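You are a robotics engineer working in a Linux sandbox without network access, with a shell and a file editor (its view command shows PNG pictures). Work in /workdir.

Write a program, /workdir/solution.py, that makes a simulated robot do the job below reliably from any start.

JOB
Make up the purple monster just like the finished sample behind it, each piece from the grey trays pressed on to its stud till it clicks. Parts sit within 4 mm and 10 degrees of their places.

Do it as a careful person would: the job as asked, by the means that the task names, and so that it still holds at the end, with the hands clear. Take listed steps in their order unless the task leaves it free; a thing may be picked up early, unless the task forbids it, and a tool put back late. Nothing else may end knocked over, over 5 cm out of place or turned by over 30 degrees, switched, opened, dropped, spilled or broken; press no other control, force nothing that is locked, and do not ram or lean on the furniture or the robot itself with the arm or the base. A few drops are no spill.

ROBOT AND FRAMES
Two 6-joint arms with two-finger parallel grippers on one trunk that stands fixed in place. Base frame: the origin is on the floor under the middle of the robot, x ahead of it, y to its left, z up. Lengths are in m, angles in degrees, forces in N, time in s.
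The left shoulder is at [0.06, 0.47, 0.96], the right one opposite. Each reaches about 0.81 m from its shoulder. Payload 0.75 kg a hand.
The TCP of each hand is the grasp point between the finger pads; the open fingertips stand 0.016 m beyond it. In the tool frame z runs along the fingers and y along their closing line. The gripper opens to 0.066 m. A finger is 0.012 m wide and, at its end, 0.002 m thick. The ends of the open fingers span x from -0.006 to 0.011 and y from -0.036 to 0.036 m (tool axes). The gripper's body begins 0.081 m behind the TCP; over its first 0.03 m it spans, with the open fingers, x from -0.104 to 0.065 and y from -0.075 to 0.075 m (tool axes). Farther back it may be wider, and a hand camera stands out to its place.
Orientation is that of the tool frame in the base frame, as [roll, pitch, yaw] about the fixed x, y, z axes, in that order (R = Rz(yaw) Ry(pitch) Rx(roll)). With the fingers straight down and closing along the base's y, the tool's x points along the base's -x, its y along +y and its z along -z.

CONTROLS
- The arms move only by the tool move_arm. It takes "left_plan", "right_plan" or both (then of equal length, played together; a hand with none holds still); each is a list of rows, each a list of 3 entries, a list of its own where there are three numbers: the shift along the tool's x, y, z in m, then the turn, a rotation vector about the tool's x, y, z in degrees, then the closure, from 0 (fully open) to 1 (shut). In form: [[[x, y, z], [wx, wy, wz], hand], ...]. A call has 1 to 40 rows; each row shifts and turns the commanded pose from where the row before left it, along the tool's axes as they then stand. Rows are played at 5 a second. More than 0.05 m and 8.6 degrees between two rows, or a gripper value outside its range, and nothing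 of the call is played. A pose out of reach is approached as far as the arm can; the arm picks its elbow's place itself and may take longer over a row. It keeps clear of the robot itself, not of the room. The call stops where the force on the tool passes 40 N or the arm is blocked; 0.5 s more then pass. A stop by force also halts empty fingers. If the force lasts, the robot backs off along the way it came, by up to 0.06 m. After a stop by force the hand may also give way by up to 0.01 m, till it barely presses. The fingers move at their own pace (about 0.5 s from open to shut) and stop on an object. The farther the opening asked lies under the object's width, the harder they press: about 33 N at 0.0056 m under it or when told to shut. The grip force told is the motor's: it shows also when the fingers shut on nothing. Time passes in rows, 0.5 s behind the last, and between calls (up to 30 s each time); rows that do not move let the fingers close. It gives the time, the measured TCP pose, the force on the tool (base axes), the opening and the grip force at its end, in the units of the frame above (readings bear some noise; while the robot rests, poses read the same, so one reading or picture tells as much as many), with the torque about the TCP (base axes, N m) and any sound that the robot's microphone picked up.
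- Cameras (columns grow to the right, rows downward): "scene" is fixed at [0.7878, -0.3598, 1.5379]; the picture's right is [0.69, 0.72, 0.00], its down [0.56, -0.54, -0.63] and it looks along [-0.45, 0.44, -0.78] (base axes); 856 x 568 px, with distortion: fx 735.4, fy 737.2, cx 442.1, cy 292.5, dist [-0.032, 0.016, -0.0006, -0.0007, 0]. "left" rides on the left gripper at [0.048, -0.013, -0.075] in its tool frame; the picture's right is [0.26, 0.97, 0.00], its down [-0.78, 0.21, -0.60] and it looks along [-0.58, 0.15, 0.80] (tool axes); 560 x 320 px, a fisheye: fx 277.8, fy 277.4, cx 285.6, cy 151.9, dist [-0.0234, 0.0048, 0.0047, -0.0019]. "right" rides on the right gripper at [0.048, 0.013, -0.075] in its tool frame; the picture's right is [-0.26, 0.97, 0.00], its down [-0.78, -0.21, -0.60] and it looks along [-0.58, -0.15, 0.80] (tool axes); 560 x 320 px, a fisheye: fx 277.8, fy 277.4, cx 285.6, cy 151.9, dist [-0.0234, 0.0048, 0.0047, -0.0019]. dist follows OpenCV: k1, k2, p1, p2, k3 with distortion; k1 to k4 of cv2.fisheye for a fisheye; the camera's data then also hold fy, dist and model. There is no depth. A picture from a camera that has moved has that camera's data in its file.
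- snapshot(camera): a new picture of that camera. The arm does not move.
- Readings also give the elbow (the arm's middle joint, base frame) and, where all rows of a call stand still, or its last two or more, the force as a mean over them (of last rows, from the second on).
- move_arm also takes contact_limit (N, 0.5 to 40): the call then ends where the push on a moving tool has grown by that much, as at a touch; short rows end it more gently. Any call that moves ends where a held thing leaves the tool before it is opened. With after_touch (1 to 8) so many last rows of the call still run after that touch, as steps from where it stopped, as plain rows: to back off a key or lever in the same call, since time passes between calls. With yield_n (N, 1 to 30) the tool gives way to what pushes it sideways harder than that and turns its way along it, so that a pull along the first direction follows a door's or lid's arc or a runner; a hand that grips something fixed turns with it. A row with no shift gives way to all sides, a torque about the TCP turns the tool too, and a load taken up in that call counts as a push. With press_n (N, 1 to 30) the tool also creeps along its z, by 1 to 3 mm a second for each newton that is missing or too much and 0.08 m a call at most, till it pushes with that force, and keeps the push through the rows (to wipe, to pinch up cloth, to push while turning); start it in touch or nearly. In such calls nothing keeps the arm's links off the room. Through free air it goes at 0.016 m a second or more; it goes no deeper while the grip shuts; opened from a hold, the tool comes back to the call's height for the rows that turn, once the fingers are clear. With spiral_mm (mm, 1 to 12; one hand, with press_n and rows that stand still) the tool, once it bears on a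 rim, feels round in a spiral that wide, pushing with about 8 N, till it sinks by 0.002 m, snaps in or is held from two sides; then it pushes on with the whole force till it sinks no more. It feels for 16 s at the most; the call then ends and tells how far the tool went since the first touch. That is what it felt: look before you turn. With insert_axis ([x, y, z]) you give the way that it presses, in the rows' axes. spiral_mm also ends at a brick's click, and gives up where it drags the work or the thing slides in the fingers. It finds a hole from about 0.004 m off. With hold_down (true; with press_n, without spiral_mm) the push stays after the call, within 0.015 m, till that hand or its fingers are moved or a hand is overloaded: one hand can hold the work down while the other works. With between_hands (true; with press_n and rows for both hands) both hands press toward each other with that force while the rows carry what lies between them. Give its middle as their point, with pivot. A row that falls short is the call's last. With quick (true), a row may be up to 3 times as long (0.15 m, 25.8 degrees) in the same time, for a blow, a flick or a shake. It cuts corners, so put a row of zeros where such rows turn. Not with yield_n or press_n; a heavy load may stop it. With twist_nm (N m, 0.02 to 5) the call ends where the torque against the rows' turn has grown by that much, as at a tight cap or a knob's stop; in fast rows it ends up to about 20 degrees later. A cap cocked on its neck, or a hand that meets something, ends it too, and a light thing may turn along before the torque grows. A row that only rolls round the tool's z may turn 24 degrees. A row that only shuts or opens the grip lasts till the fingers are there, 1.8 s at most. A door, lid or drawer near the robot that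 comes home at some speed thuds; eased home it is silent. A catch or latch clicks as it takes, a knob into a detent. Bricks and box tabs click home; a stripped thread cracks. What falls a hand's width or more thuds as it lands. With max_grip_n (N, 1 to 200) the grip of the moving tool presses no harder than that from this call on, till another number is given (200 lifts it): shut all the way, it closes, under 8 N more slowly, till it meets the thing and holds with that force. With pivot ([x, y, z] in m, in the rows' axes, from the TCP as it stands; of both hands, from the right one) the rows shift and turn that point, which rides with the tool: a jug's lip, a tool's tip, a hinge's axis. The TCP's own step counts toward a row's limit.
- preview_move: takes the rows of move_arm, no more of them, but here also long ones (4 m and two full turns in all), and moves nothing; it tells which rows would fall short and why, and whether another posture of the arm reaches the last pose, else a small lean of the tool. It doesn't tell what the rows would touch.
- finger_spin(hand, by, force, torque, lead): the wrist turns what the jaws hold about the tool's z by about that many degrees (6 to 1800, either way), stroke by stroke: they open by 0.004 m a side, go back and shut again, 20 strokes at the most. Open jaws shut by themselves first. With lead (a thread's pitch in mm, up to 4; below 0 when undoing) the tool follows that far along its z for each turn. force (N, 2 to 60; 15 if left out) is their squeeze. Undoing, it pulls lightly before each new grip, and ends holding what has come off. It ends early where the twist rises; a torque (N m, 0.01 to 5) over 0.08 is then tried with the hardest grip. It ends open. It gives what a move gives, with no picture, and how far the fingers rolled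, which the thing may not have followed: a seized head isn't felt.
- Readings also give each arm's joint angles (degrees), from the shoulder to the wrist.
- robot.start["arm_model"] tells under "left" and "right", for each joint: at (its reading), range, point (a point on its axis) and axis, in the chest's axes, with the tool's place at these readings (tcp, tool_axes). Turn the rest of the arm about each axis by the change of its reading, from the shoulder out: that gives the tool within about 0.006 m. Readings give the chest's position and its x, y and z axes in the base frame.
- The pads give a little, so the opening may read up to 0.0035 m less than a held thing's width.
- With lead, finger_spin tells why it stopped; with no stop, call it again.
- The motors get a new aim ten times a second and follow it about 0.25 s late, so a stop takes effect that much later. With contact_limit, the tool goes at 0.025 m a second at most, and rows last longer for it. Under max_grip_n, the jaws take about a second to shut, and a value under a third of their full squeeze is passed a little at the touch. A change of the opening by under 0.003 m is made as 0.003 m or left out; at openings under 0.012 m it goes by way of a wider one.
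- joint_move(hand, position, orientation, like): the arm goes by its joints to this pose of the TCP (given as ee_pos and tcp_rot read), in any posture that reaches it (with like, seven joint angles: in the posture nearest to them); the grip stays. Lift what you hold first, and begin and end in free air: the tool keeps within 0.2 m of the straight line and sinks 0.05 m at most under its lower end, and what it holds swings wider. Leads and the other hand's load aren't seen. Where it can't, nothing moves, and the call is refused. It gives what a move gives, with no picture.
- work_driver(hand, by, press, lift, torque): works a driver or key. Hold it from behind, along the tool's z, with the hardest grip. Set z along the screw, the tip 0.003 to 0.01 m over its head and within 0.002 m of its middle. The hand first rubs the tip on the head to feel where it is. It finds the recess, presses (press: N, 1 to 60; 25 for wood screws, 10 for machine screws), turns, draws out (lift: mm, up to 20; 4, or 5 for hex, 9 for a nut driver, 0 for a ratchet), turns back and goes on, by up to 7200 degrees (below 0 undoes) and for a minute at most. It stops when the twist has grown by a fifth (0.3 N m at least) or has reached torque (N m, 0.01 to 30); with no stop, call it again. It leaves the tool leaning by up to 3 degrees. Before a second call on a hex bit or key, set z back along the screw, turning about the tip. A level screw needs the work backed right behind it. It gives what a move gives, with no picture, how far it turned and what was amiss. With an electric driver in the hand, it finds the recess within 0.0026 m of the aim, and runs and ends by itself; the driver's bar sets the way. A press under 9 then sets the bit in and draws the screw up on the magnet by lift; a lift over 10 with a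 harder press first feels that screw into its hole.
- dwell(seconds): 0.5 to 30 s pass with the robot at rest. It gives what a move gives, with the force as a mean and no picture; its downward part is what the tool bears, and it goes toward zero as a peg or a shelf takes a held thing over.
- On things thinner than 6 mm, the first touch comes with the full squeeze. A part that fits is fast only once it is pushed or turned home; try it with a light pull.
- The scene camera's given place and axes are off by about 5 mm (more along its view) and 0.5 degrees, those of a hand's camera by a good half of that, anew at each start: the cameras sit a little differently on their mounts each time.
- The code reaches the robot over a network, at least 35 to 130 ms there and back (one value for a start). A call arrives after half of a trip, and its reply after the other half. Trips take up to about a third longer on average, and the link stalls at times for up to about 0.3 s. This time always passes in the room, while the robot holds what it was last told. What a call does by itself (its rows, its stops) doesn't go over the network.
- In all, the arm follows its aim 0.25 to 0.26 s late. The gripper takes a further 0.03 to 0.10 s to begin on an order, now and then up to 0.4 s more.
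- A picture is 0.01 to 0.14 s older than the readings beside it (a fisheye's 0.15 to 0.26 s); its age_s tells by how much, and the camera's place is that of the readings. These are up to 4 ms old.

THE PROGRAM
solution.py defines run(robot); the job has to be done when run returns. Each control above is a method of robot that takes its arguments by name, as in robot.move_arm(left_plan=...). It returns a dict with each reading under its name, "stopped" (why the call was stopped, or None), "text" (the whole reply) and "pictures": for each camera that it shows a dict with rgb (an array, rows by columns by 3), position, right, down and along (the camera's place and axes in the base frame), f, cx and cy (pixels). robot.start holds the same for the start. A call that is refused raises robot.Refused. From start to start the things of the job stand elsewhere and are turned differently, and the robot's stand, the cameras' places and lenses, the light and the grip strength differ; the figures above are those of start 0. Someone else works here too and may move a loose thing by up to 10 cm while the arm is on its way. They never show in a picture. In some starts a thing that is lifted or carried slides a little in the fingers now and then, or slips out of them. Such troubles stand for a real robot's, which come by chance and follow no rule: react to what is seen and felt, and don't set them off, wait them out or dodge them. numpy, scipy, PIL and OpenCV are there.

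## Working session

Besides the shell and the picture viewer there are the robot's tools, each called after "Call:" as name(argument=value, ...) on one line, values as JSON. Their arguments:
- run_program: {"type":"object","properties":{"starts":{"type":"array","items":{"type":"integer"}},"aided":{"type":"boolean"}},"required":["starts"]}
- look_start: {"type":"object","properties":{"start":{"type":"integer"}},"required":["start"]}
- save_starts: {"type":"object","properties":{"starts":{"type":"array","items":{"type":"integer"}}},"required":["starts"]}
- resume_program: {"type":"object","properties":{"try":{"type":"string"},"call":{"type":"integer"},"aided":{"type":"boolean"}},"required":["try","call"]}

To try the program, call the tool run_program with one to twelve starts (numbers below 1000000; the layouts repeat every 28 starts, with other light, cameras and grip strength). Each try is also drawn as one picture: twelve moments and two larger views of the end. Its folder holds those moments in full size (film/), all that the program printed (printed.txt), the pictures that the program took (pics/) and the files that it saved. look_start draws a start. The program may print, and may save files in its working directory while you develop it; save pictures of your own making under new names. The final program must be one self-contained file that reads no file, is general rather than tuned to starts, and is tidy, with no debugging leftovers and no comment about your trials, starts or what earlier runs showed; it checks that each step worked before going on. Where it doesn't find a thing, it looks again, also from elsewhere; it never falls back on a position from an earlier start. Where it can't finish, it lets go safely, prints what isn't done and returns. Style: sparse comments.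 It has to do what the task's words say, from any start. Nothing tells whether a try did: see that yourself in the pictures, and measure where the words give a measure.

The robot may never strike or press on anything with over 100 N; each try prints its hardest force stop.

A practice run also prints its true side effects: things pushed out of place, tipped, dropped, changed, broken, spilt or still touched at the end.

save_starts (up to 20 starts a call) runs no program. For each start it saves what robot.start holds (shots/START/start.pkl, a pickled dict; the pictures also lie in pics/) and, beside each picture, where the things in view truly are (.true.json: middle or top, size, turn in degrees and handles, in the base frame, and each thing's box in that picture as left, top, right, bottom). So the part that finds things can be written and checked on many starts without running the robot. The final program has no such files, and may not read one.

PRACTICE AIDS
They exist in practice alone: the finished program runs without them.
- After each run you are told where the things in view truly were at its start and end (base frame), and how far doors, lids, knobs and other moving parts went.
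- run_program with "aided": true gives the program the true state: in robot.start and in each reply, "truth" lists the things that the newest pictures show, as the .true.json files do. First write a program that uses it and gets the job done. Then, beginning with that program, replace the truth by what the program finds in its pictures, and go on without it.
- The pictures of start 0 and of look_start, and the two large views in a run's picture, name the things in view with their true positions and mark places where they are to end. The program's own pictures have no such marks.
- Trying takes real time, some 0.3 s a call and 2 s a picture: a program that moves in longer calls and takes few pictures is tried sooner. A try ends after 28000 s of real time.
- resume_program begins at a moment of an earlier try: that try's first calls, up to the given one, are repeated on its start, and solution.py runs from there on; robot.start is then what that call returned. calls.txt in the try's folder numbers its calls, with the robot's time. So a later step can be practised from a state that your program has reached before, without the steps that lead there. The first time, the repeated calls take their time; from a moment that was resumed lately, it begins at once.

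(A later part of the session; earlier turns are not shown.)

View /workdir/tmp/sheet0.png

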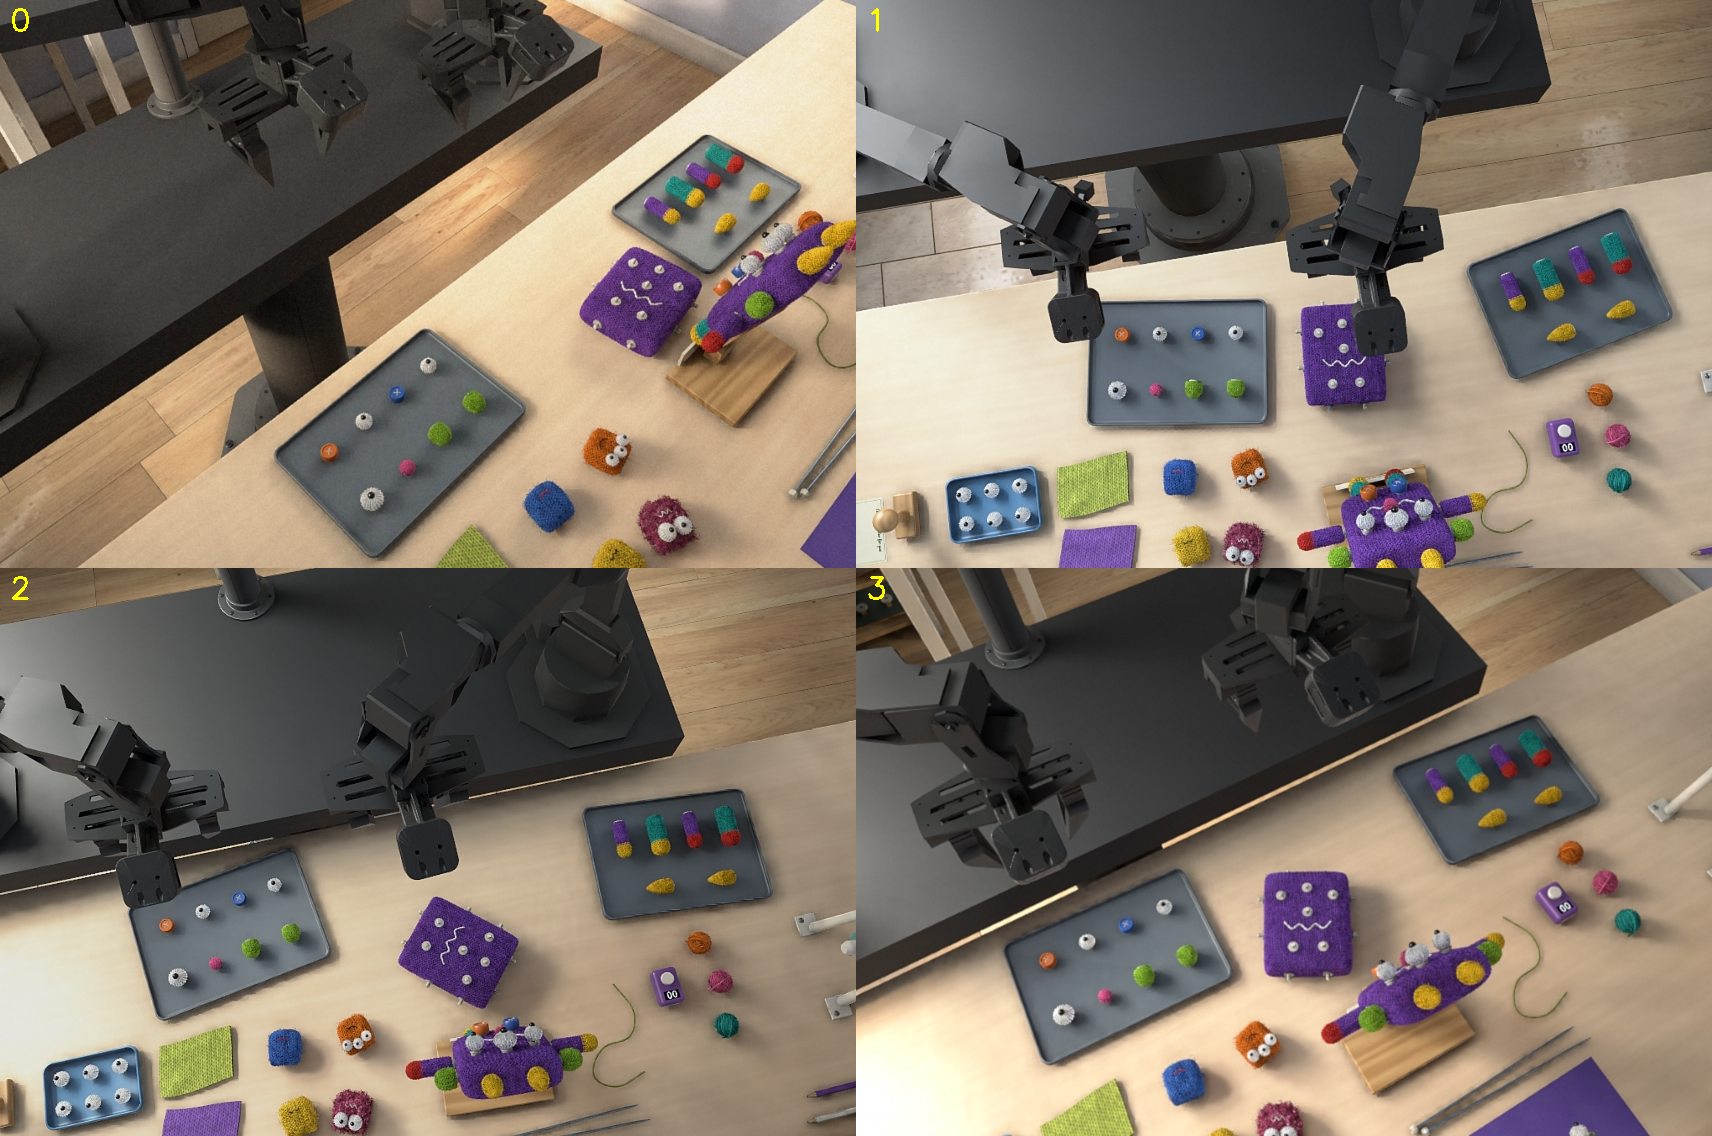

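View /workdir/tmp/sheet4.png

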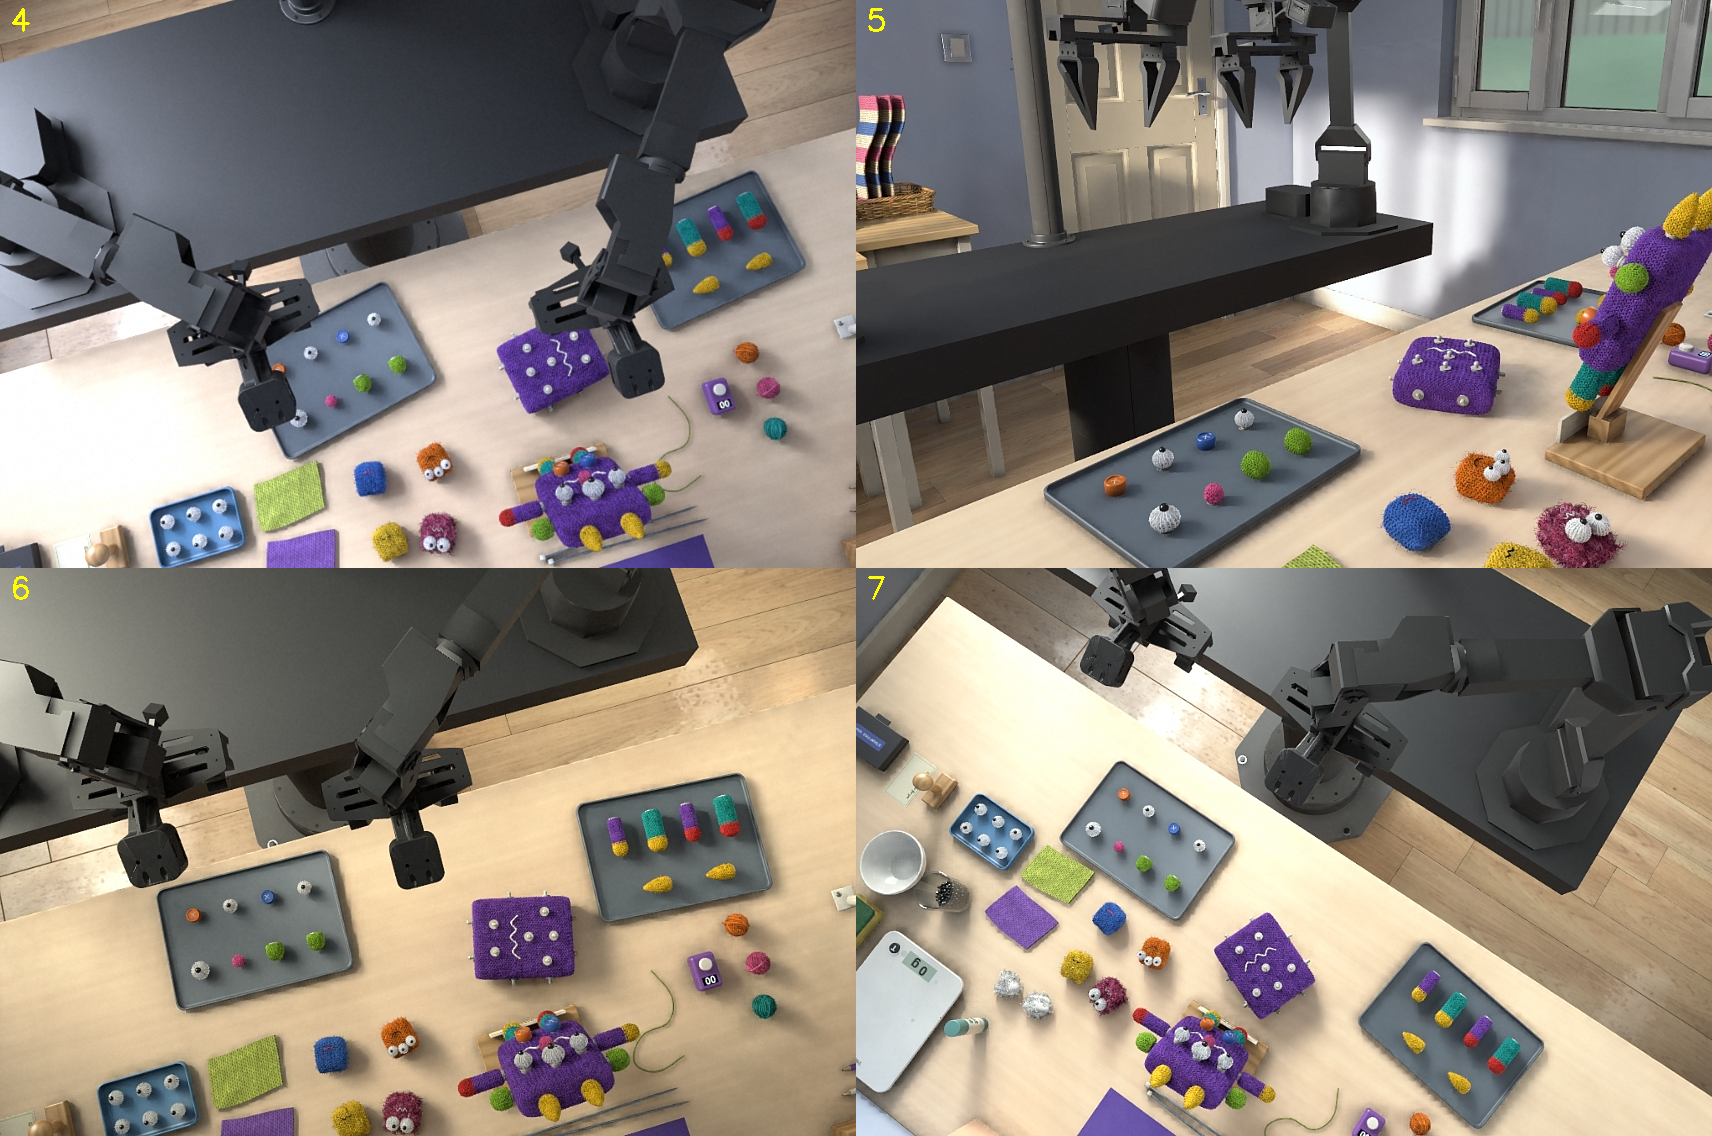

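View /workdir/tmp/sheet12.png

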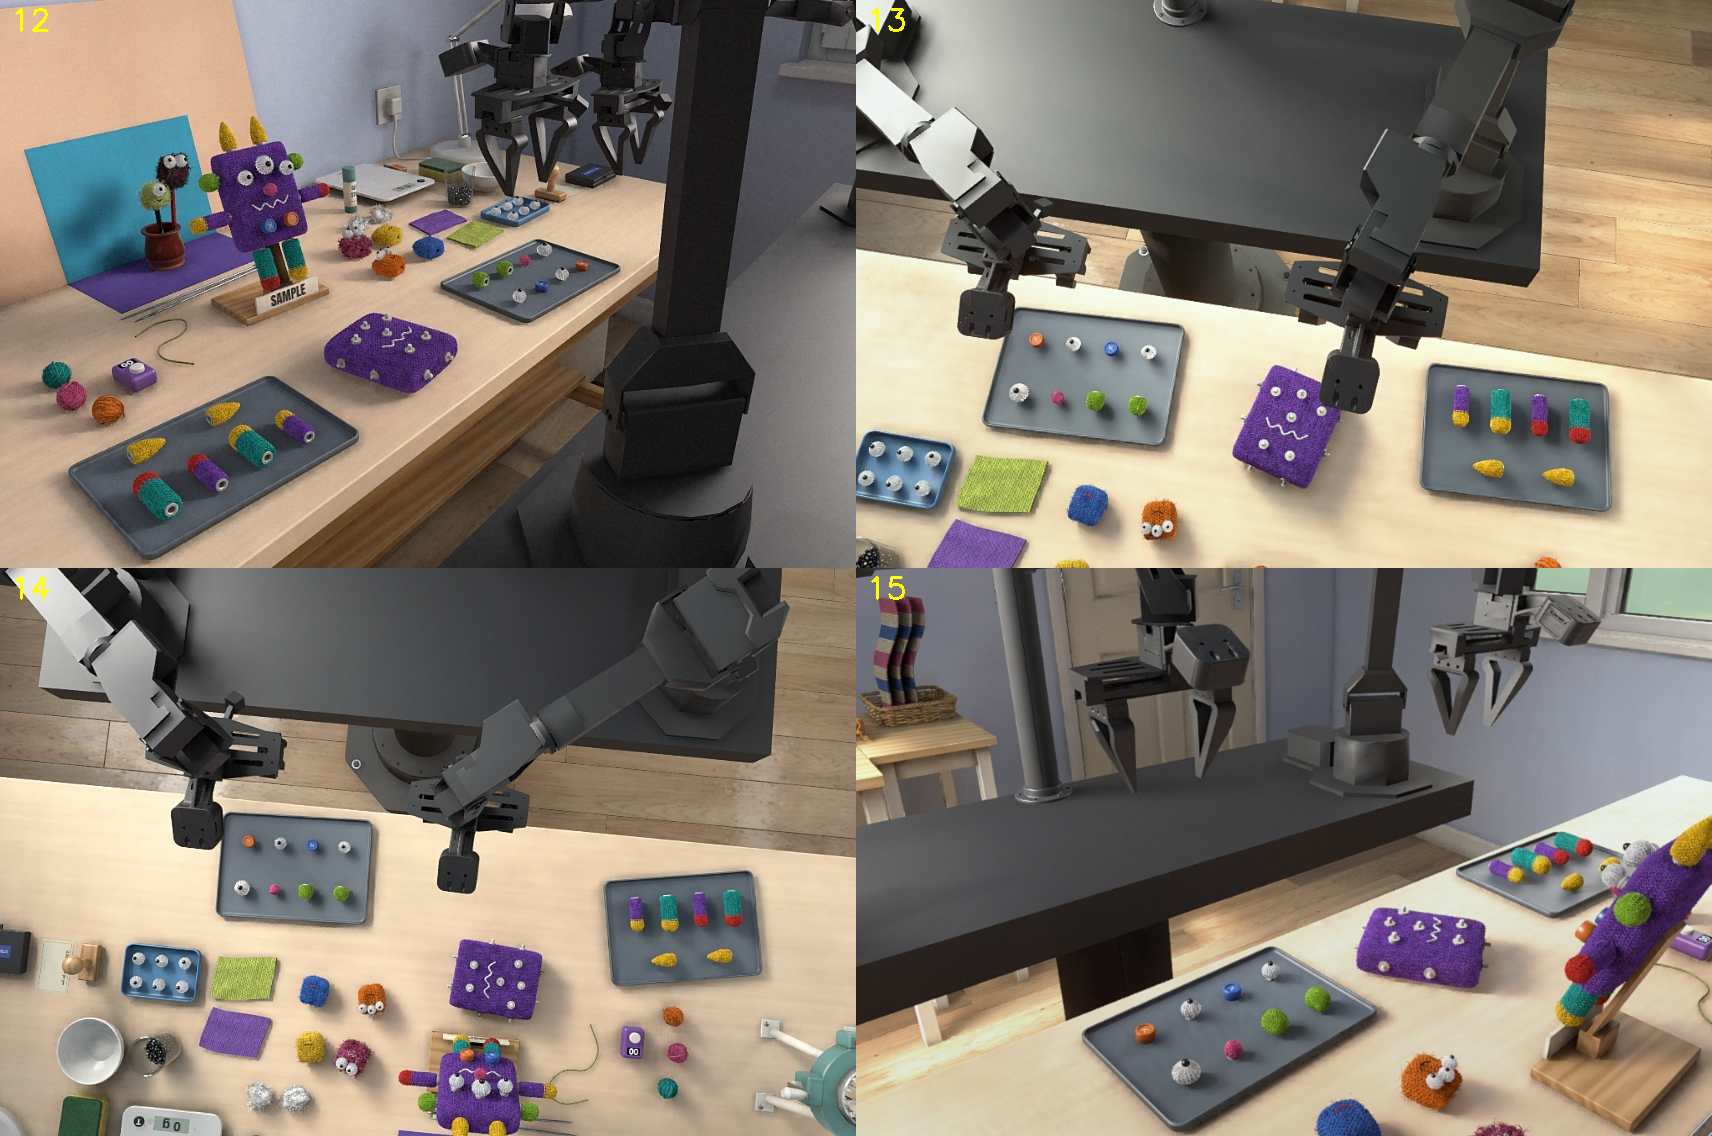

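View /workdir/tmp/sheet20.png

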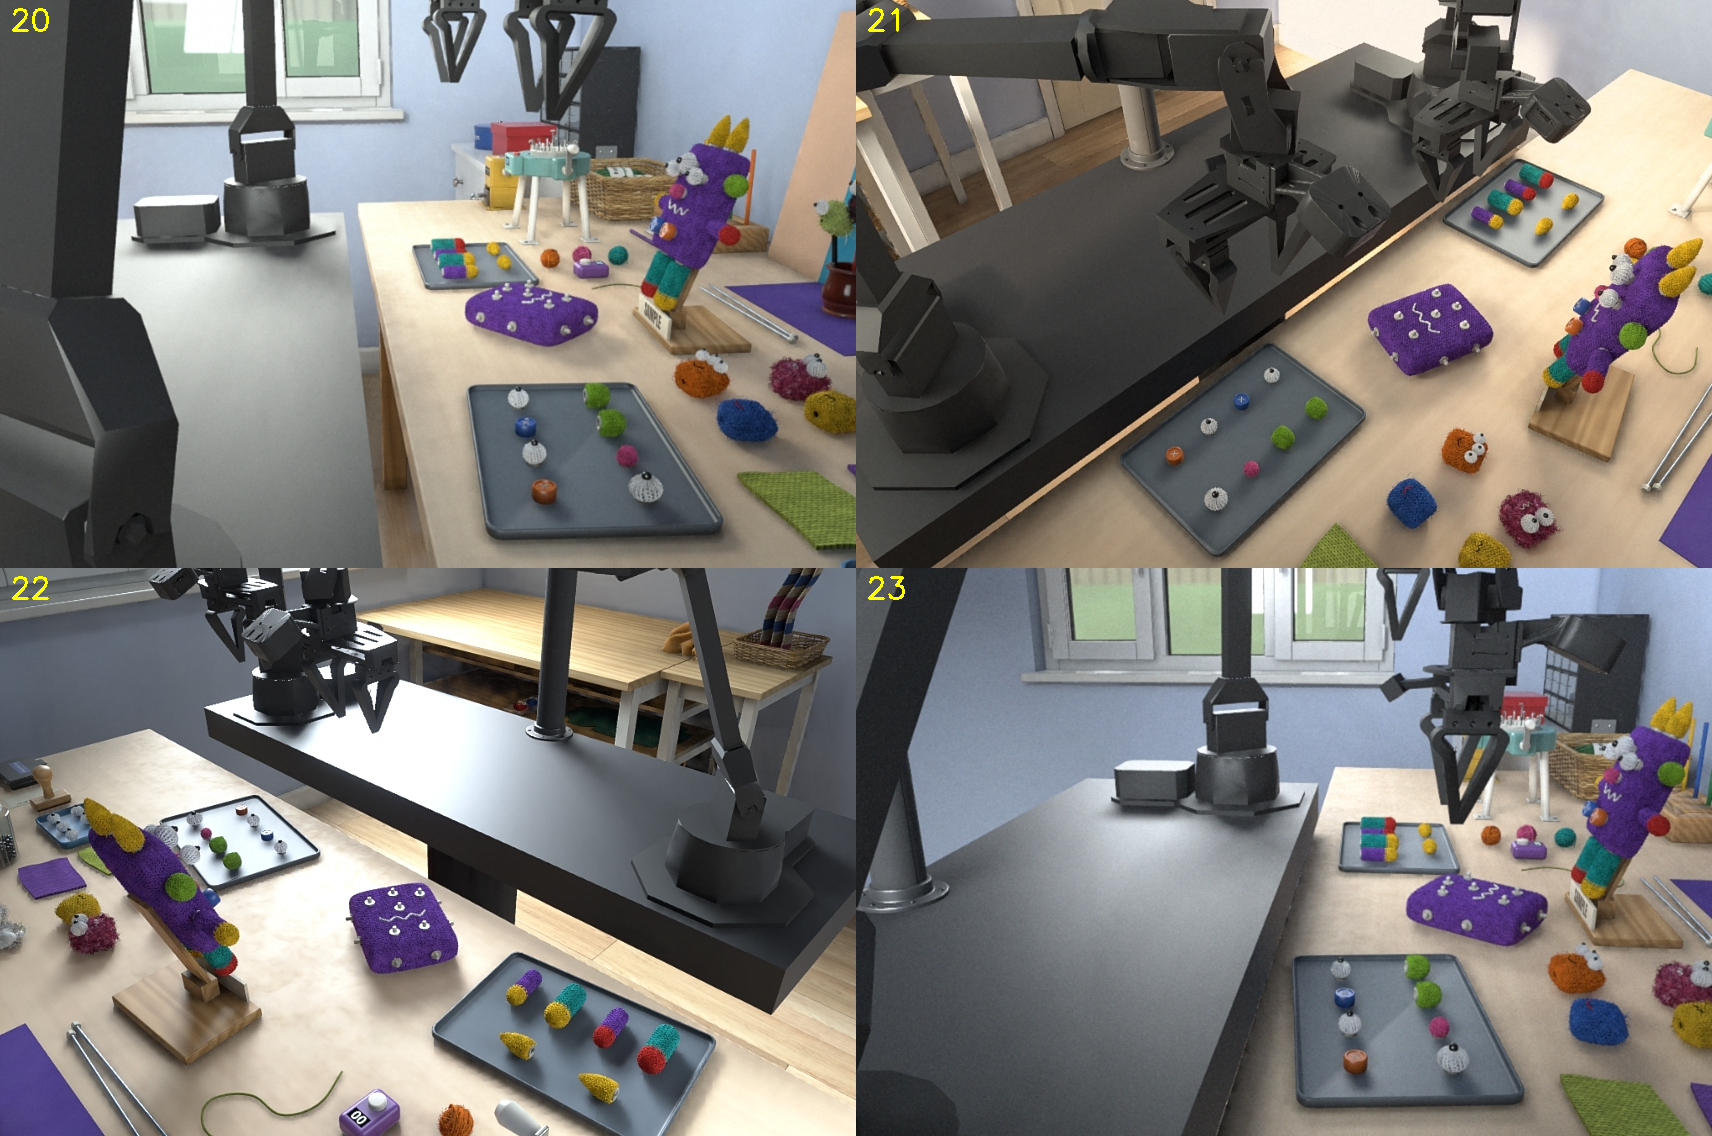

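```bash
cd /workdir; cat > tmp/z.py <<'E'
import cv2, numpy as np
def crop(s,c,b,k):
    im=cv2.imread(f'shots/{s}/pics/000_{c}.png')[b[1]:b[3],b[0]:b[2]]
    return cv2.resize(im,None,fx=k,fy=k,interpolation=cv2.INTER_CUBIC)
a=crop(12,'scene',(170,105,350,325),4)
b=crop(5,'scene',(520,320,660,430),4)
c=crop(12,'scene',(110,390,330,530),3)
d=crop(12,'scene',(310,300,470,400),4)
W=np.zeros((900,1400,3),np.uint8)
W[:a.shape[0],:a.shape[1]]=a
W[:b.shape[0],730:730+b.shape[1]]=b
W[450:450+c.shape[0],730:730+c.shape[1]]=c
cv2.imwrite('tmp/z.png',W)
E
python3 tmp/z.py
```

```text
(no output)
```

View /workdir/tmp/z.png

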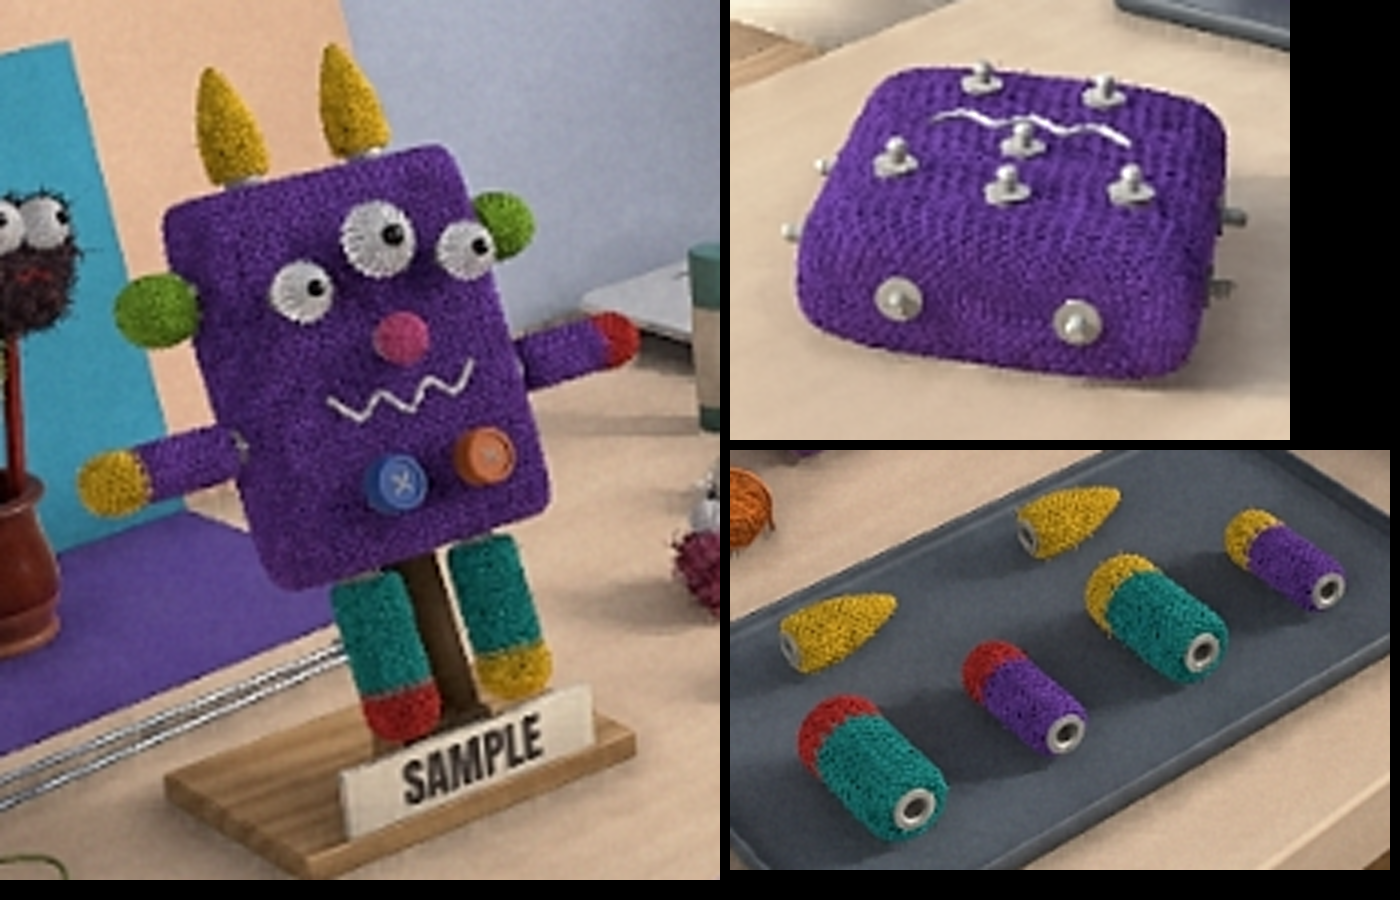

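```bash
cd /workdir; cat > solution.py <<'E'
import time, os, sys, pickle
import numpy as np
def run(robot):
    print(os.getcwd(), os.listdir('.'), os.path.exists('/workdir/tmp'), [m for m in dir(robot) if not m.startswith('_')])
    def show(tag,r,t0):
        print('---',tag,'real',round(time.time()-t0,2),'pics',list(r.get('pictures',{}).keys()), 'truth' in r)
        print({k:r[k] for k in ('time_s','left_ee_pos','left_tcp_rot','left_contact_force','left_joint angles','stopped') if k in r})
    Z=[[0,0,0],[0,0,0],0]
    t0=time.time(); r=robot.move_arm(left_plan=[Z]); show('zero',r,t0); print(r['text']); print(list(r.keys()))
    t0=time.time(); r=robot.move_arm(left_plan=[Z]); show('zero',r,t0)
    t0=time.time(); r=robot.move_arm(left_plan=[[[-0.025,0.025,0.02],[0,0,0],0]]*4); show('mv',r,t0)
    t0=time.time(); r=robot.move_arm(left_plan=[Z]); show('zero',r,t0)
    t0=time.time(); r=robot.dwell(seconds=1); show('dwell',r,t0)
    t0=time.time(); r=robot.snapshot(camera='left'); show('snap',r,t0); print(r['text']); print(list(r.keys()))
    for ax in range(3):
        for sgn in (1,-1):
            for i in range(5):
                d=[0,0,0]; d[ax]=0.002*sgn
                t0=time.time(); r=robot.move_arm(left_plan=[[d,[0,0,0],0]]); show('step %d %d'%(ax,sgn),r,t0)
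    t0=time.time(); r=robot.preview_move(left_plan=[[[-0.5,0,0],[0,0,0],0]]); print(r)
E
```

```text
(no output)
```

Call:
run_program(starts=[0], aided=true)

```text
start 0: the program ran to its end; ended at 30 s after 37 calls; force stops 0; side effects: none; picture: runs/004_start0/film.png
truly, at the start (base frame, m): monster body middle [0.533, 0.247, 0.771], turned 7.0 degrees; monster big eye middle [0.491, -0.193, 0.766], turned -88.0 degrees; monster nose middle [0.489, -0.138, 0.762], turned -88.0 degrees; monster small eye middle [0.405, -0.026, 0.765], turned -88.0 degrees; monster belly button middle [0.407, -0.081, 0.76], turned -88.0 degrees; monster horn middle [0.533, 0.548, 0.765], turned 86.0 degrees; monster ear middle [0.485, -0.023, 0.766], turned -88.0 degrees; monster yellow-handed arm middle [0.451, 0.414, 0.764], turned -90.0 degrees; monster red-footed leg middle [0.454, 0.579, 0.767], turned -90.0 degrees; monster small eye middle [0.409, -0.136, 0.765], turned -88.0 degrees; monster belly button middle [0.411, -0.191, 0.76], turned -88.0 degrees; monster horn middle [0.533, 0.453, 0.765], turned 86.0 degrees; monster ear middle [0.487, -0.083, 0.766], turned -88.0 degrees; monster red-handed arm middle [0.452, 0.524, 0.764], turned -90.0 degrees; monster yellow-footed leg middle [0.453, 0.469, 0.767], turned -90.0 degrees; face tray middle [0.448, -0.11, 0.755], turned -88.0 degrees
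truly, at the end (base frame, m): monster body middle [0.533, 0.247, 0.771], turned 7.0 degrees; monster big eye middle [0.491, -0.193, 0.766], turned -88.0 degrees; monster nose middle [0.489, -0.138, 0.762], turned -88.0 degrees; monster small eye middle [0.405, -0.026, 0.765], turned -88.0 degrees; monster belly button middle [0.407, -0.081, 0.76], turned -88.0 degrees; monster horn middle [0.533, 0.548, 0.765], turned 86.0 degrees; monster ear middle [0.485, -0.023, 0.766], turned -88.0 degrees; monster yellow-handed arm middle [0.451, 0.414, 0.764], turned -90.0 degrees; monster red-footed leg middle [0.454, 0.579, 0.767], turned -90.0 degrees; monster small eye middle [0.409, -0.136, 0.765], turned -88.0 degrees; monster belly button middle [0.411, -0.191, 0.76], turned -88.0 degrees; monster horn middle [0.533, 0.453, 0.765], turned 86.0 degrees; monster ear middle [0.487, -0.083, 0.766], turned -88.0 degrees; monster red-handed arm middle [0.452, 0.524, 0.764], turned -90.0 degrees; monster yellow-footed leg middle [0.453, 0.469, 0.767], turned -90.0 degrees; finished sample middle [0.67, 0.256, 0.887], turned -90.0 degrees
0.343 m and 0.0 degrees; no clear posture reaches the last pose from here)', 'truth': [{'name': 'monster body', 'centre': [0.533, 0.247, 0.771], 'size': [0.115, 0.14, 0.042], 'yaw': 7.0, 'tilt': 0, 'foot_top_z': [0.75, 0.792]}, {'name': 'monster big eye', 'centre': [0.491, -0.193, 0.766], 'size': [0.025, 0.025, 0.025], 'yaw': -88.0, 'tilt': 0, 'foot_top_z': [0.754, 0.779]}, {'name': 'monster nose', 'centre': [0.489, -0.138, 0.762], 'size': [0.017, 0.017, 0.017], 'yaw': -88.0, 'tilt': 0, 'foot_top_z': [0.754, 0.771]}, {'name': 'monster small eye', 'centre': [0.405, -0.026, 0.765], 'size': [0.019, 0.019, 0.023], 'yaw': -88.0, 'tilt': 0, 'foot_top_z':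 [0.754, 0.777]}, {'name': 'monster belly button', 'centre': [0.407, -0.081, 0.76], 'size': [0.019, 0.019, 0.012], 'yaw': -88.0, 'tilt': 0, 'foot_top_z': [0.754, 0.766]}, {'name': 'monster horn', 'centre': [0.533, 0.548, 0.765], 'size': [0.021, 0.021, 0.041], 'yaw': 86.0, 'tilt': 90, 'foot_top_z': [0.754, 0.775]}, {'name': 'monster ear', 'centre': [0.485, -0.023, 0.766], 'size': [0.023, 0.023, 0.026], 'yaw': -88.0, 'tilt': 90, 'foot_top_z': [0.754, 0.777]}, {'name': 'monster yellow-handed arm', 'centre': [0.451, 0.414, 0.764], 'size': [0.02, 0.02, 0.057], 'yaw': -90.0, 'tilt': 90, 'foot_top_z': [0.754, 0.774]}, {'name': 'monster red-footed leg', 'centre': [0.454, 0.579, 0.767], 'size': [0.026, 0.026, 0.061], 'yaw': -90.0, 'tilt': 90, 'foot_top_z': [0.754, 0.78]}, {'name': 'monster small eye', 'centre': [0.409, -0.136, 0.765], 'size': [0.019, 0.019, 0.023], 'yaw': -88.0, 'tilt': 0, 'foot_top_z': [0.754, 0.777]}, {'name': 'monster belly button', 'centre': [0.411, -0.191, 0.76], 'size': [0.019, 0.019, 0.012], 'yaw': -88.0, 'tilt': 0, 'foot_top_z': [0.754, 0.766]}, {'name': 'monster horn', 'centre': [0.533, 0.453, 0.765], 'size': [0.021, 0.021, 0.041], 'yaw': 86.0, 'tilt': 90, 'foot_top_z': [0.754, 0.775]}, {'name': 'monster ear', 'centre': [0.487, -0.083, 0.766], 'size': [0.023, 0.023, 0.026], 'yaw': -88.0, 'tilt': 90, 'foot_top_z': [0.754, 0.777]}, {'name': 'monster red-handed arm', 'centre': [0.452, 0.524, 0.764], 'size': [0.02, 0.02, 0.057], 'yaw': -90.0, 'tilt': 90, 'foot_top_z': [0.754, 0.774]}, {'name': 'monster yellow-footed leg', 'centre': [0.453, 0.469, 0.767], 'size': [0.026, 0.026, 0.061], 'yaw': -90.0, 'tilt': 90, 'foot_top_z': [0.754, 0.78]}, {'name': 'finished sample', 'centre': [0.67, 0.256, 0.887], 'size': [0.233, 0.108, 0.274], 'yaw': -90.0, 'tilt': 0, 'foot_top_z':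 [0.75, 1.024]}], 'pictures': {}}
```

```bash
cd /workdir; ls runs/004_start0 runs/004_start0/pics | head -40; cut -c1-330 runs/004_start0/printed.txt | head -150; head -5 runs/004_start0/calls.txt
```

```text
runs/004_start0:
calls.txt
film
film.png
pics
printed.txt
solution.py

runs/004_start0/pics:
000_left.json
000_left.png
000_right.json
000_right.png
000_scene.json
000_scene.png
007_left.json
007_left.png
/workdir/runs/004_start0 ['.link', 'solution.py', 'printed.txt', 'pics'] True ['Refused', 'start']
--- zero real 0.27 pics [] True
{'time_s': 0.8, 'left_ee_pos': [0.3241, 0.14, 1.0354], 'left_tcp_rot': [179.1, -0.7, 179.8], 'left_contact_force': [-2.9, 3.6, -2.6], 'left_joint angles': [51.3, 13.3, 0.0, 77.3, 0.0, 90.6, 51.1], 'stopped': None}
time_s: 0.8
left_ee_pos: [0.3241, 0.14, 1.0354]
left_tcp_rot: [179.1, -0.7, 179.8]
left_contact_force: [-2.9, 3.6, -2.6]
left_mean force: [-1.32, 2.3, -1.33]
left_ft_torque: [-0.12, -0.07, -0.02]
left_grip_width: 0.066
left_grasp_force: 0.0
left_joint angles: [51.3, 13.3, 0.0, 77.3, 0.0, 90.6, 51.1]
left_elbow: [0.139, 0.3711, 1.238]
right_ee_pos: [0.2758, -0.0831, 1.0548]
right_tcp_rot: [-179.2, -0.6, -179.8]
right_contact_force: [0.2, -0.2, 0.4]
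right_mean force: [-0.01, 0.12, -0.32]
right_ft_torque: [0.0, -0.08, 0.0]
right_grip_width: 0.066
right_grasp_force: 0.0
right_joint angles: [60.8, 17.6, 0.0, 67.3, 0.2, 96.1, 60.6]
right_elbow: [0.132, -0.341, 1.2278]
left joints allow a turn about the tool's z of: [220.0, -120.0]
chest position: [-0.0, -0.0001, 0.9601]
chest axes: [[1.0, 0.0, 0.0], [0.0, 1.0, 0.0], [0.0, 0.0, 1.0]]
['stopped', 'text', 'time_s', 'left_ee_pos', 'left_tcp_rot', 'left_contact_force', 'left_mean force', 'left_ft_torque', 'left_grip_width', 'left_grasp_force', 'left_joint angles', 'left_elbow', 'right_ee_pos', 'right_tcp_rot', 'right_contact_force', 'right_mean force', 'right_ft_torque', 'right_grip_width', 'right_grasp_force', 
--- zero real 0.24 pics [] True
{'time_s': 1.6, 'left_ee_pos': [0.3242, 0.1399, 1.0355], 'left_tcp_rot': [179.1, -0.7, 179.8], 'left_contact_force': [-2.0, 2.7, -1.7], 'left_joint angles': [51.3, 13.3, 0.0, 77.3, 0.0, 90.6, 51.1], 'stopped': None}
--- mv real 0.48 pics [] True
{'time_s': 3.0, 'left_ee_pos': [0.4234, 0.2389, 0.9619], 'left_tcp_rot': [179.7, -0.3, -179.9], 'left_contact_force': [0.3, -0.5, 2.0], 'left_joint angles': [32.5, 16.1, 0.0, 87.5, -0.1, 76.9, 32.5], 'stopped': None}
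--- zero real 0.26 pics [] True
{'time_s': 3.7, 'left_ee_pos': [0.4234, 0.2389, 0.9612], 'left_tcp_rot': [179.7, -0.3, 180.0], 'left_contact_force': [0.0, -1.1, 2.0], 'left_joint angles': [32.5, 16.1, 0.0, 87.5, -0.1, 76.8, 32.4], 'stopped': None}
--- dwell real 0.45 pics [] True
{'time_s': 5.3, 'left_ee_pos': [0.4233, 0.239, 0.9608], 'left_tcp_rot': [179.7, -0.3, 180.0], 'left_contact_force': [-1.2, 0.3, 1.6], 'left_joint angles': [32.5, 16.2, 0.0, 87.5, -0.1, 76.8, 32.4], 'stopped': None}
--- snap real 1.07 pics ['left'] True
{'stopped': None}
taken
['stopped', 'text', 'taken', 'truth', 'pictures']
--- step 0 1 real 0.25 pics [] True
{'time_s': 6.2, 'left_ee_pos': [0.4231, 0.2394, 0.96], 'left_tcp_rot': [179.6, -0.4, 179.9], 'left_contact_force': [1.7, -0.9, 2.2], 'left_joint angles': [32.5, 16.2, 0.0, 87.7, -0.1, 76.8, 32.4], 'stopped': None}
--- step 0 1 real 1.49 pics [] True
{'time_s': 7.0, 'left_ee_pos': [0.421, 0.2402, 0.9571], 'left_tcp_rot': [179.4, -0.8, 179.9], 'left_contact_force': [2.7, -1.9, 2.0], 'left_joint angles': [32.5, 16.2, 0.0, 88.2, -0.1, 76.6, 32.4], 'stopped': None}
--- step 0 1 real 0.3 pics [] True
{'time_s': 7.8, 'left_ee_pos': [0.4196, 0.24, 0.9553], 'left_tcp_rot': [179.3, -0.9, 179.8], 'left_contact_force': [3.9, -2.8, 0.8], 'left_joint angles': [32.6, 16.2, 0.0, 88.6, -0.1, 76.4, 32.4], 'stopped': None}
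--- step 0 1 real 0.23 pics [] True
{'time_s': 8.6, 'left_ee_pos': [0.4179, 0.2398, 0.9541], 'left_tcp_rot': [179.2, -1.1, 179.8], 'left_contact_force': [4.4, -3.1, 1.1], 'left_joint angles': [32.8, 16.2, 0.0, 88.9, -0.1, 76.3, 32.5], 'stopped': None}
--- step 0 1 real 0.24 pics [] True
{'time_s': 9.4, 'left_ee_pos': [0.4155, 0.2402, 0.9512], 'left_tcp_rot': [179.0, -1.4, 179.8], 'left_contact_force': [6.6, -4.1, 1.3], 'left_joint angles': [32.9, 16.2, 0.0, 89.4, -0.1, 76.2, 32.7], 'stopped': None}
--- step 0 -1 real 0.22 pics [] True
{'time_s': 10.2, 'left_ee_pos': [0.4152, 0.2402, 0.9511], 'left_tcp_rot': [179.0, -1.5, 179.8], 'left_contact_force': [1.8, -0.5, -1.0], 'left_joint angles': [32.9, 16.1, 0.0, 89.5, -0.1, 76.2, 32.7], 'stopped': None}
--- step 0 -1 real 0.24 pics [] True
{'time_s': 11.0, 'left_ee_pos': [0.4153, 0.2402, 0.9512], 'left_tcp_rot': [179.0, -1.4, 179.8], 'left_contact_force': [-1.9, 0.8, -1.7], 'left_joint angles': [32.9, 16.1, 0.0, 89.5, -0.1, 76.2, 32.7], 'stopped': None}
--- step 0 -1 real 0.58 pics [] True
{'time_s': 11.8, 'left_ee_pos': [0.4174, 0.2388, 0.9536], 'left_tcp_rot': [179.2, -1.1, 179.8], 'left_contact_force': [-3.6, 2.0, -1.1], 'left_joint angles': [32.9, 16.1, 0.0, 89.0, -0.1, 76.3, 32.7], 'stopped': None}
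--- step 0 -1 real 0.24 pics [] True
{'time_s': 12.6, 'left_ee_pos': [0.4193, 0.2391, 0.9557], 'left_tcp_rot': [179.4, -0.8, 179.8], 'left_contact_force': [-4.5, 2.4, -1.9], 'left_joint angles': [32.8, 16.1, 0.0, 88.6, -0.1, 76.3, 32.5], 'stopped': None}
--- step 0 -1 real 0.26 pics [] True
{'time_s': 13.4, 'left_ee_pos': [0.4213, 0.2394, 0.9561], 'left_tcp_rot': [179.4, -0.7, 179.8], 'left_contact_force': [-6.2, 3.4, -1.4], 'left_joint angles': [32.6, 16.4, 0.0, 88.2, -0.1, 76.4, 32.3], 'stopped': None}
--- step 1 1 real 0.31 pics [] True
{'time_s': 14.3, 'left_ee_pos': [0.4225, 0.2412, 0.956], 'left_tcp_rot': [179.4, -0.7, 179.8], 'left_contact_force': [-2.3, 1.9, -1.5], 'left_joint angles': [32.3, 16.4, 0.0, 88.1, -0.1, 76.5, 32.1], 'stopped': None}
--- step 1 1 real 0.25 pics [] True
{'time_s': 15.1, 'left_ee_pos': [0.4234, 0.2422, 0.9561], 'left_tcp_rot': [179.4, -0.7, 179.8], 'left_contact_force': [0.3, 0.0, 0.9], 'left_joint angles': [32.1, 16.4, 0.0, 88.1, -0.1, 76.5, 31.9], 'stopped': None}
--- step 1 1 real 0.25 pics [] True
{'time_s': 15.9, 'left_ee_pos': [0.424, 0.2435, 0.9561], 'left_tcp_rot': [179.4, -0.8, 179.8], 'left_contact_force': [2.8, -2.0, 1.0], 'left_joint angles': [31.9, 16.4, 0.0, 88.1, -0.1, 76.5, 31.7], 'stopped': None}
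--- step 1 1 real 0.24 pics [] True
{'time_s': 16.7, 'left_ee_pos': [0.4241, 0.2456, 0.955], 'left_tcp_rot': [179.3, -0.9, 179.8], 'left_contact_force': [4.0, -3.0, 1.3], 'left_joint angles': [31.7, 16.4, 0.0, 88.4, -0.1, 76.5, 31.4], 'stopped': None}
--- step 1 1 real 0.57 pics [] True
{'time_s': 17.7, 'left_ee_pos': [0.4239, 0.2476, 0.9534], 'left_tcp_rot': [179.2, -1.1, 179.8], 'left_contact_force': [5.2, -3.2, 0.9], 'left_joint angles': [31.5, 16.4, 0.0, 88.7, -0.1, 76.4, 31.2], 'stopped': None}
--- step 1 -1 real 0.24 pics [] True
{'time_s': 18.4, 'left_ee_pos': [0.4238, 0.2476, 0.9533], 'left_tcp_rot': [179.2, -1.1, 179.8], 'left_contact_force': [2.0, -0.5, -0.6], 'left_joint angles': [31.5, 16.4, 0.0, 88.7, -0.1, 76.3, 31.2], 'stopped': None}
--- step 1 -1 real 0.24 pics [] True
{'time_s': 19.2, 'left_ee_pos': [0.4236, 0.2473, 0.9534], 'left_tcp_rot': [179.2, -1.1, 179.8], 'left_contact_force': [0.6, 0.3, -1.3], 'left_joint angles': [31.5, 16.3, 0.0, 88.7, -0.1, 76.3, 31.3], 'stopped': None}
--- step 1 -1 real 0.24 pics [] True
{'time_s': 20.0, 'left_ee_pos': [0.4231, 0.2455, 0.9544], 'left_tcp_rot': [179.2, -1.1, 179.7], 'left_contact_force': [-3.6, 2.2, -1.1], 'left_joint angles': [31.8, 16.3, 0.0, 88.6, -0.1, 76.4, 31.5], 'stopped': None}
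--- step 1 -1 real 0.27 pics [] True
{'time_s': 20.8, 'left_ee_pos': [0.4225, 0.2438, 0.9548], 'left_tcp_rot': [179.3, -1.0, 179.7], 'left_contact_force': [-4.8, 2.4, -2.3], 'left_joint angles': [32.0, 16.3, 0.0, 88.5, -0.1, 76.4, 31.7], 'stopped': None}
--- step 1 -1 real 0.25 pics [] True
{'time_s': 21.6, 'left_ee_pos': [0.4227, 0.2415, 0.9561], 'left_tcp_rot': [179.4, -0.7, 179.7], 'left_contact_force': [-4.9, 4.1, -1.7], 'left_joint angles': [32.3, 16.4, 0.0, 88.2, -0.1, 76.5, 32.0], 'stopped': None}
--- step 2 1 real 0.24 pics [] True
{'time_s': 22.4, 'left_ee_pos': [0.4228, 0.2414, 0.9559], 'left_tcp_rot': [179.4, -0.8, 179.7], 'left_contact_force': [-3.3, 2.6, -0.6], 'left_joint angles': [32.3, 16.4, 0.0, 88.1, -0.1, 76.5, 32.0], 'stopped': None}
--- step 2 1 real 0.53 pics [] True
{'time_s': 23.2, 'left_ee_pos': [0.4237, 0.2407, 0.9548], 'left_tcp_rot': [179.5, -0.6, 179.7], 'left_contact_force': [-1.6, 1.2, -0.1], 'left_joint angles': [32.3, 16.6, 0.0, 88.1, -0.1, 76.2, 32.0], 'stopped': None}
--- step 2 1 real 0.25 pics [] True
{'time_s': 24.0, 'left_ee_pos': [0.4247, 0.2402, 0.9538], 'left_tcp_rot': [179.6, -0.5, 179.7], 'left_contact_force': [-1.2, 0.5, 1.6], 'left_joint angles': [32.3, 16.7, 0.0, 88.1, -0.1, 75.8, 32.0], 'stopped': None}
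--- step 2 1 real 0.25 pics [] True
{'time_s': 24.8, 'left_ee_pos': [0.425, 0.2396, 0.9532], 'left_tcp_rot': [179.6, -0.4, 179.7], 'left_contact_force': [-0.5, -0.5, 2.8], 'left_joint angles': [32.3, 16.8, 0.0, 88.1, -0.1, 75.7, 32.0], 'stopped': None}
--- step 2 1 real 0.24 pics [] True
{'time_s': 25.6, 'left_ee_pos': [0.4255, 0.2395, 0.9521], 'left_tcp_rot': [179.7, -0.2, 179.7], 'left_contact_force': [0.7, -0.3, 2.9], 'left_joint angles': [32.3, 16.8, 0.0, 88.3, -0.1, 75.3, 32.0], 'stopped': None}
--- step 2 -1 real 0.24 pics [] True
{'time_s': 26.3, 'left_ee_pos': [0.4254, 0.2396, 0.9519], 'left_tcp_rot': [179.7, -0.3, 179.7], 'left_contact_force': [-1.0, 0.7, 1.4], 'left_joint angles': [32.3, 16.8, 0.0, 88.4, -0.1, 75.3, 32.0], 'stopped': None}
--- step 2 -1 real 0.24 pics [] True
{'time_s': 27.1, 'left_ee_pos': [0.4249, 0.24, 0.9519], 'left_tcp_rot': [179.6, -0.4, 179.7], 'left_contact_force': [-2.6, 1.8, -0.3], 'left_joint angles': [32.3, 16.8, 0.0, 88.4, -0.1, 75.4, 32.0], 'stopped': None}
--- step 2 -1 real 0.24 pics [] True
{'time_s': 27.9, 'left_ee_pos': [0.424, 0.2405, 0.9517], 'left_tcp_rot': [179.5, -0.7, 179.7], 'left_contact_force': [-0.5, 0.2, 0.2], 'left_joint angles': [32.3, 16.8, 0.0, 88.4, -0.1, 75.7, 32.0], 'stopped': None}
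--- step 2 -1 real 0.54 pics [] True
{'time_s': 28.7, 'left_ee_pos': [0.4229, 0.241, 0.9517], 'left_tcp_rot': [179.3, -1.0, 179.7], 'left_contact_force': [-2.4, 1.8, -1.5], 'left_joint angles': [32.3, 16.8, 0.0, 88.4, -0.1, 76.1, 32.0], 'stopped': None}
--- step 2 -1 real 0.24 pics [] True
{'time_s': 29.5, 'left_ee_pos': [0.4225, 0.2412, 0.953], 'left_tcp_rot': [179.2, -1.1, 179.7], 'left_contact_force': [-4.4, 3.6, -2.2], 'left_joint angles': [32.3, 16.8, 0.0, 88.1, -0.1, 76.5, 32.0], 'stopped': None}
{'stopped': None, 'text': 'left hand would fall short: row 1 (row 1: the arm is stretched; short by 0.343 m and 0.0 degrees; no clear posture reaches the last pose from here)', 'left hand would fall short': 'row 1 (row 1: the arm is stretched; short by 0.343 m and 0.0 degrees; no clear posture reaches the last pose from here)', 
1 0.8 s move_arm
2 1.6 s move_arm
3 3.0 s move_arm
4 3.7 s move_arm
5 5.3 s dwell
```

```bash
cd /workdir; cat > tmp/camerr.py <<'E'
import cv2, numpy as np, json, pickle
from scipy.optimize import least_squares
from scipy.spatial.transform import Rotation as Ro
np.set_printoptions(precision=1,suppress=True,linewidth=200)
def proj(p,R,t,X):
    Y=(X-t)@R
    r=np.hypot(Y[:,0],Y[:,1]); th=np.arctan2(r,Y[:,2]); k=p['dist']
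    if p['model']=='fisheye':
        d=th*(1+k[0]*th**2+k[1]*th**4+k[2]*th**6+k[3]*th**8)/r
        return np.c_[p['cx']+p['f']*Y[:,0]*d,p['cy']+p['fy']*Y[:,1]*d]
    x=Y[:,0]/Y[:,2];y=Y[:,1]/Y[:,2];r2=x*x+y*y;d=1+k[0]*r2+k[1]*r2*r2
    return np.c_[p['cx']+p['f']*x*d,p['cy']+p['fy']*y*d]
for s in range(28):
    d=pickle.load(open(f'shots/{s}/start.pkl','rb'))
    for c in ['left','right','scene']:
        p=d['pictures'][c]; H,W=p['rgb'].shape[:2]
        T=[t for t in json.load(open(f'shots/{s}/pics/000_{c}.true.json'))['things'] if max(t['size'])<0.07 and t['box'][0]>1 and t['box'][1]>1 and t['box'][2]<W-2 and t['box'][3]<H-2]
        if len(T)<6: continue
        X=np.array([t['centre'] for t in T]); U=np.array([[(t['box'][0]+t['box'][2])/2,(t['box'][1]+t['box'][3])/2] for t in T])
        R=np.c_[p['right'],p['down'],p['along']]; t0=p['position']
        f=lambda x: np.r_[(proj(p,Ro.from_rotvec(x[:3]).as_matrix()@R,t0+x[3:],X)-U).ravel(), x[3:]/0.01]
        r=least_squares(f,np.zeros(6),loss='soft_l1')
        print(s,c,len(T),'raw',np.median(proj(p,R,t0,X)-U,axis=0),'rot',np.degrees(r.x[:3]),'t',r.x[3:]*1e3,'res %.1f'%np.median(np.abs(r.fun)), p['f'],p['cx'],p['cy'])
E
python3 tmp/camerr.py
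```

```text
Traceback (most recent call last):
  File "/workdir/tmp/camerr.py", line 17, in <module>
    T=[t for t in json.load(open(f'shots/{s}/pics/000_{c}.true.json'))['things'] if max(t['size'])<0.07 and t['box'][0]>1 and t['box'][1]>1 and t['box'][2]<W-2 and t['box'][3]<H-2]
                                                                                                            ~^^^^^^^
KeyError: 'box'
```

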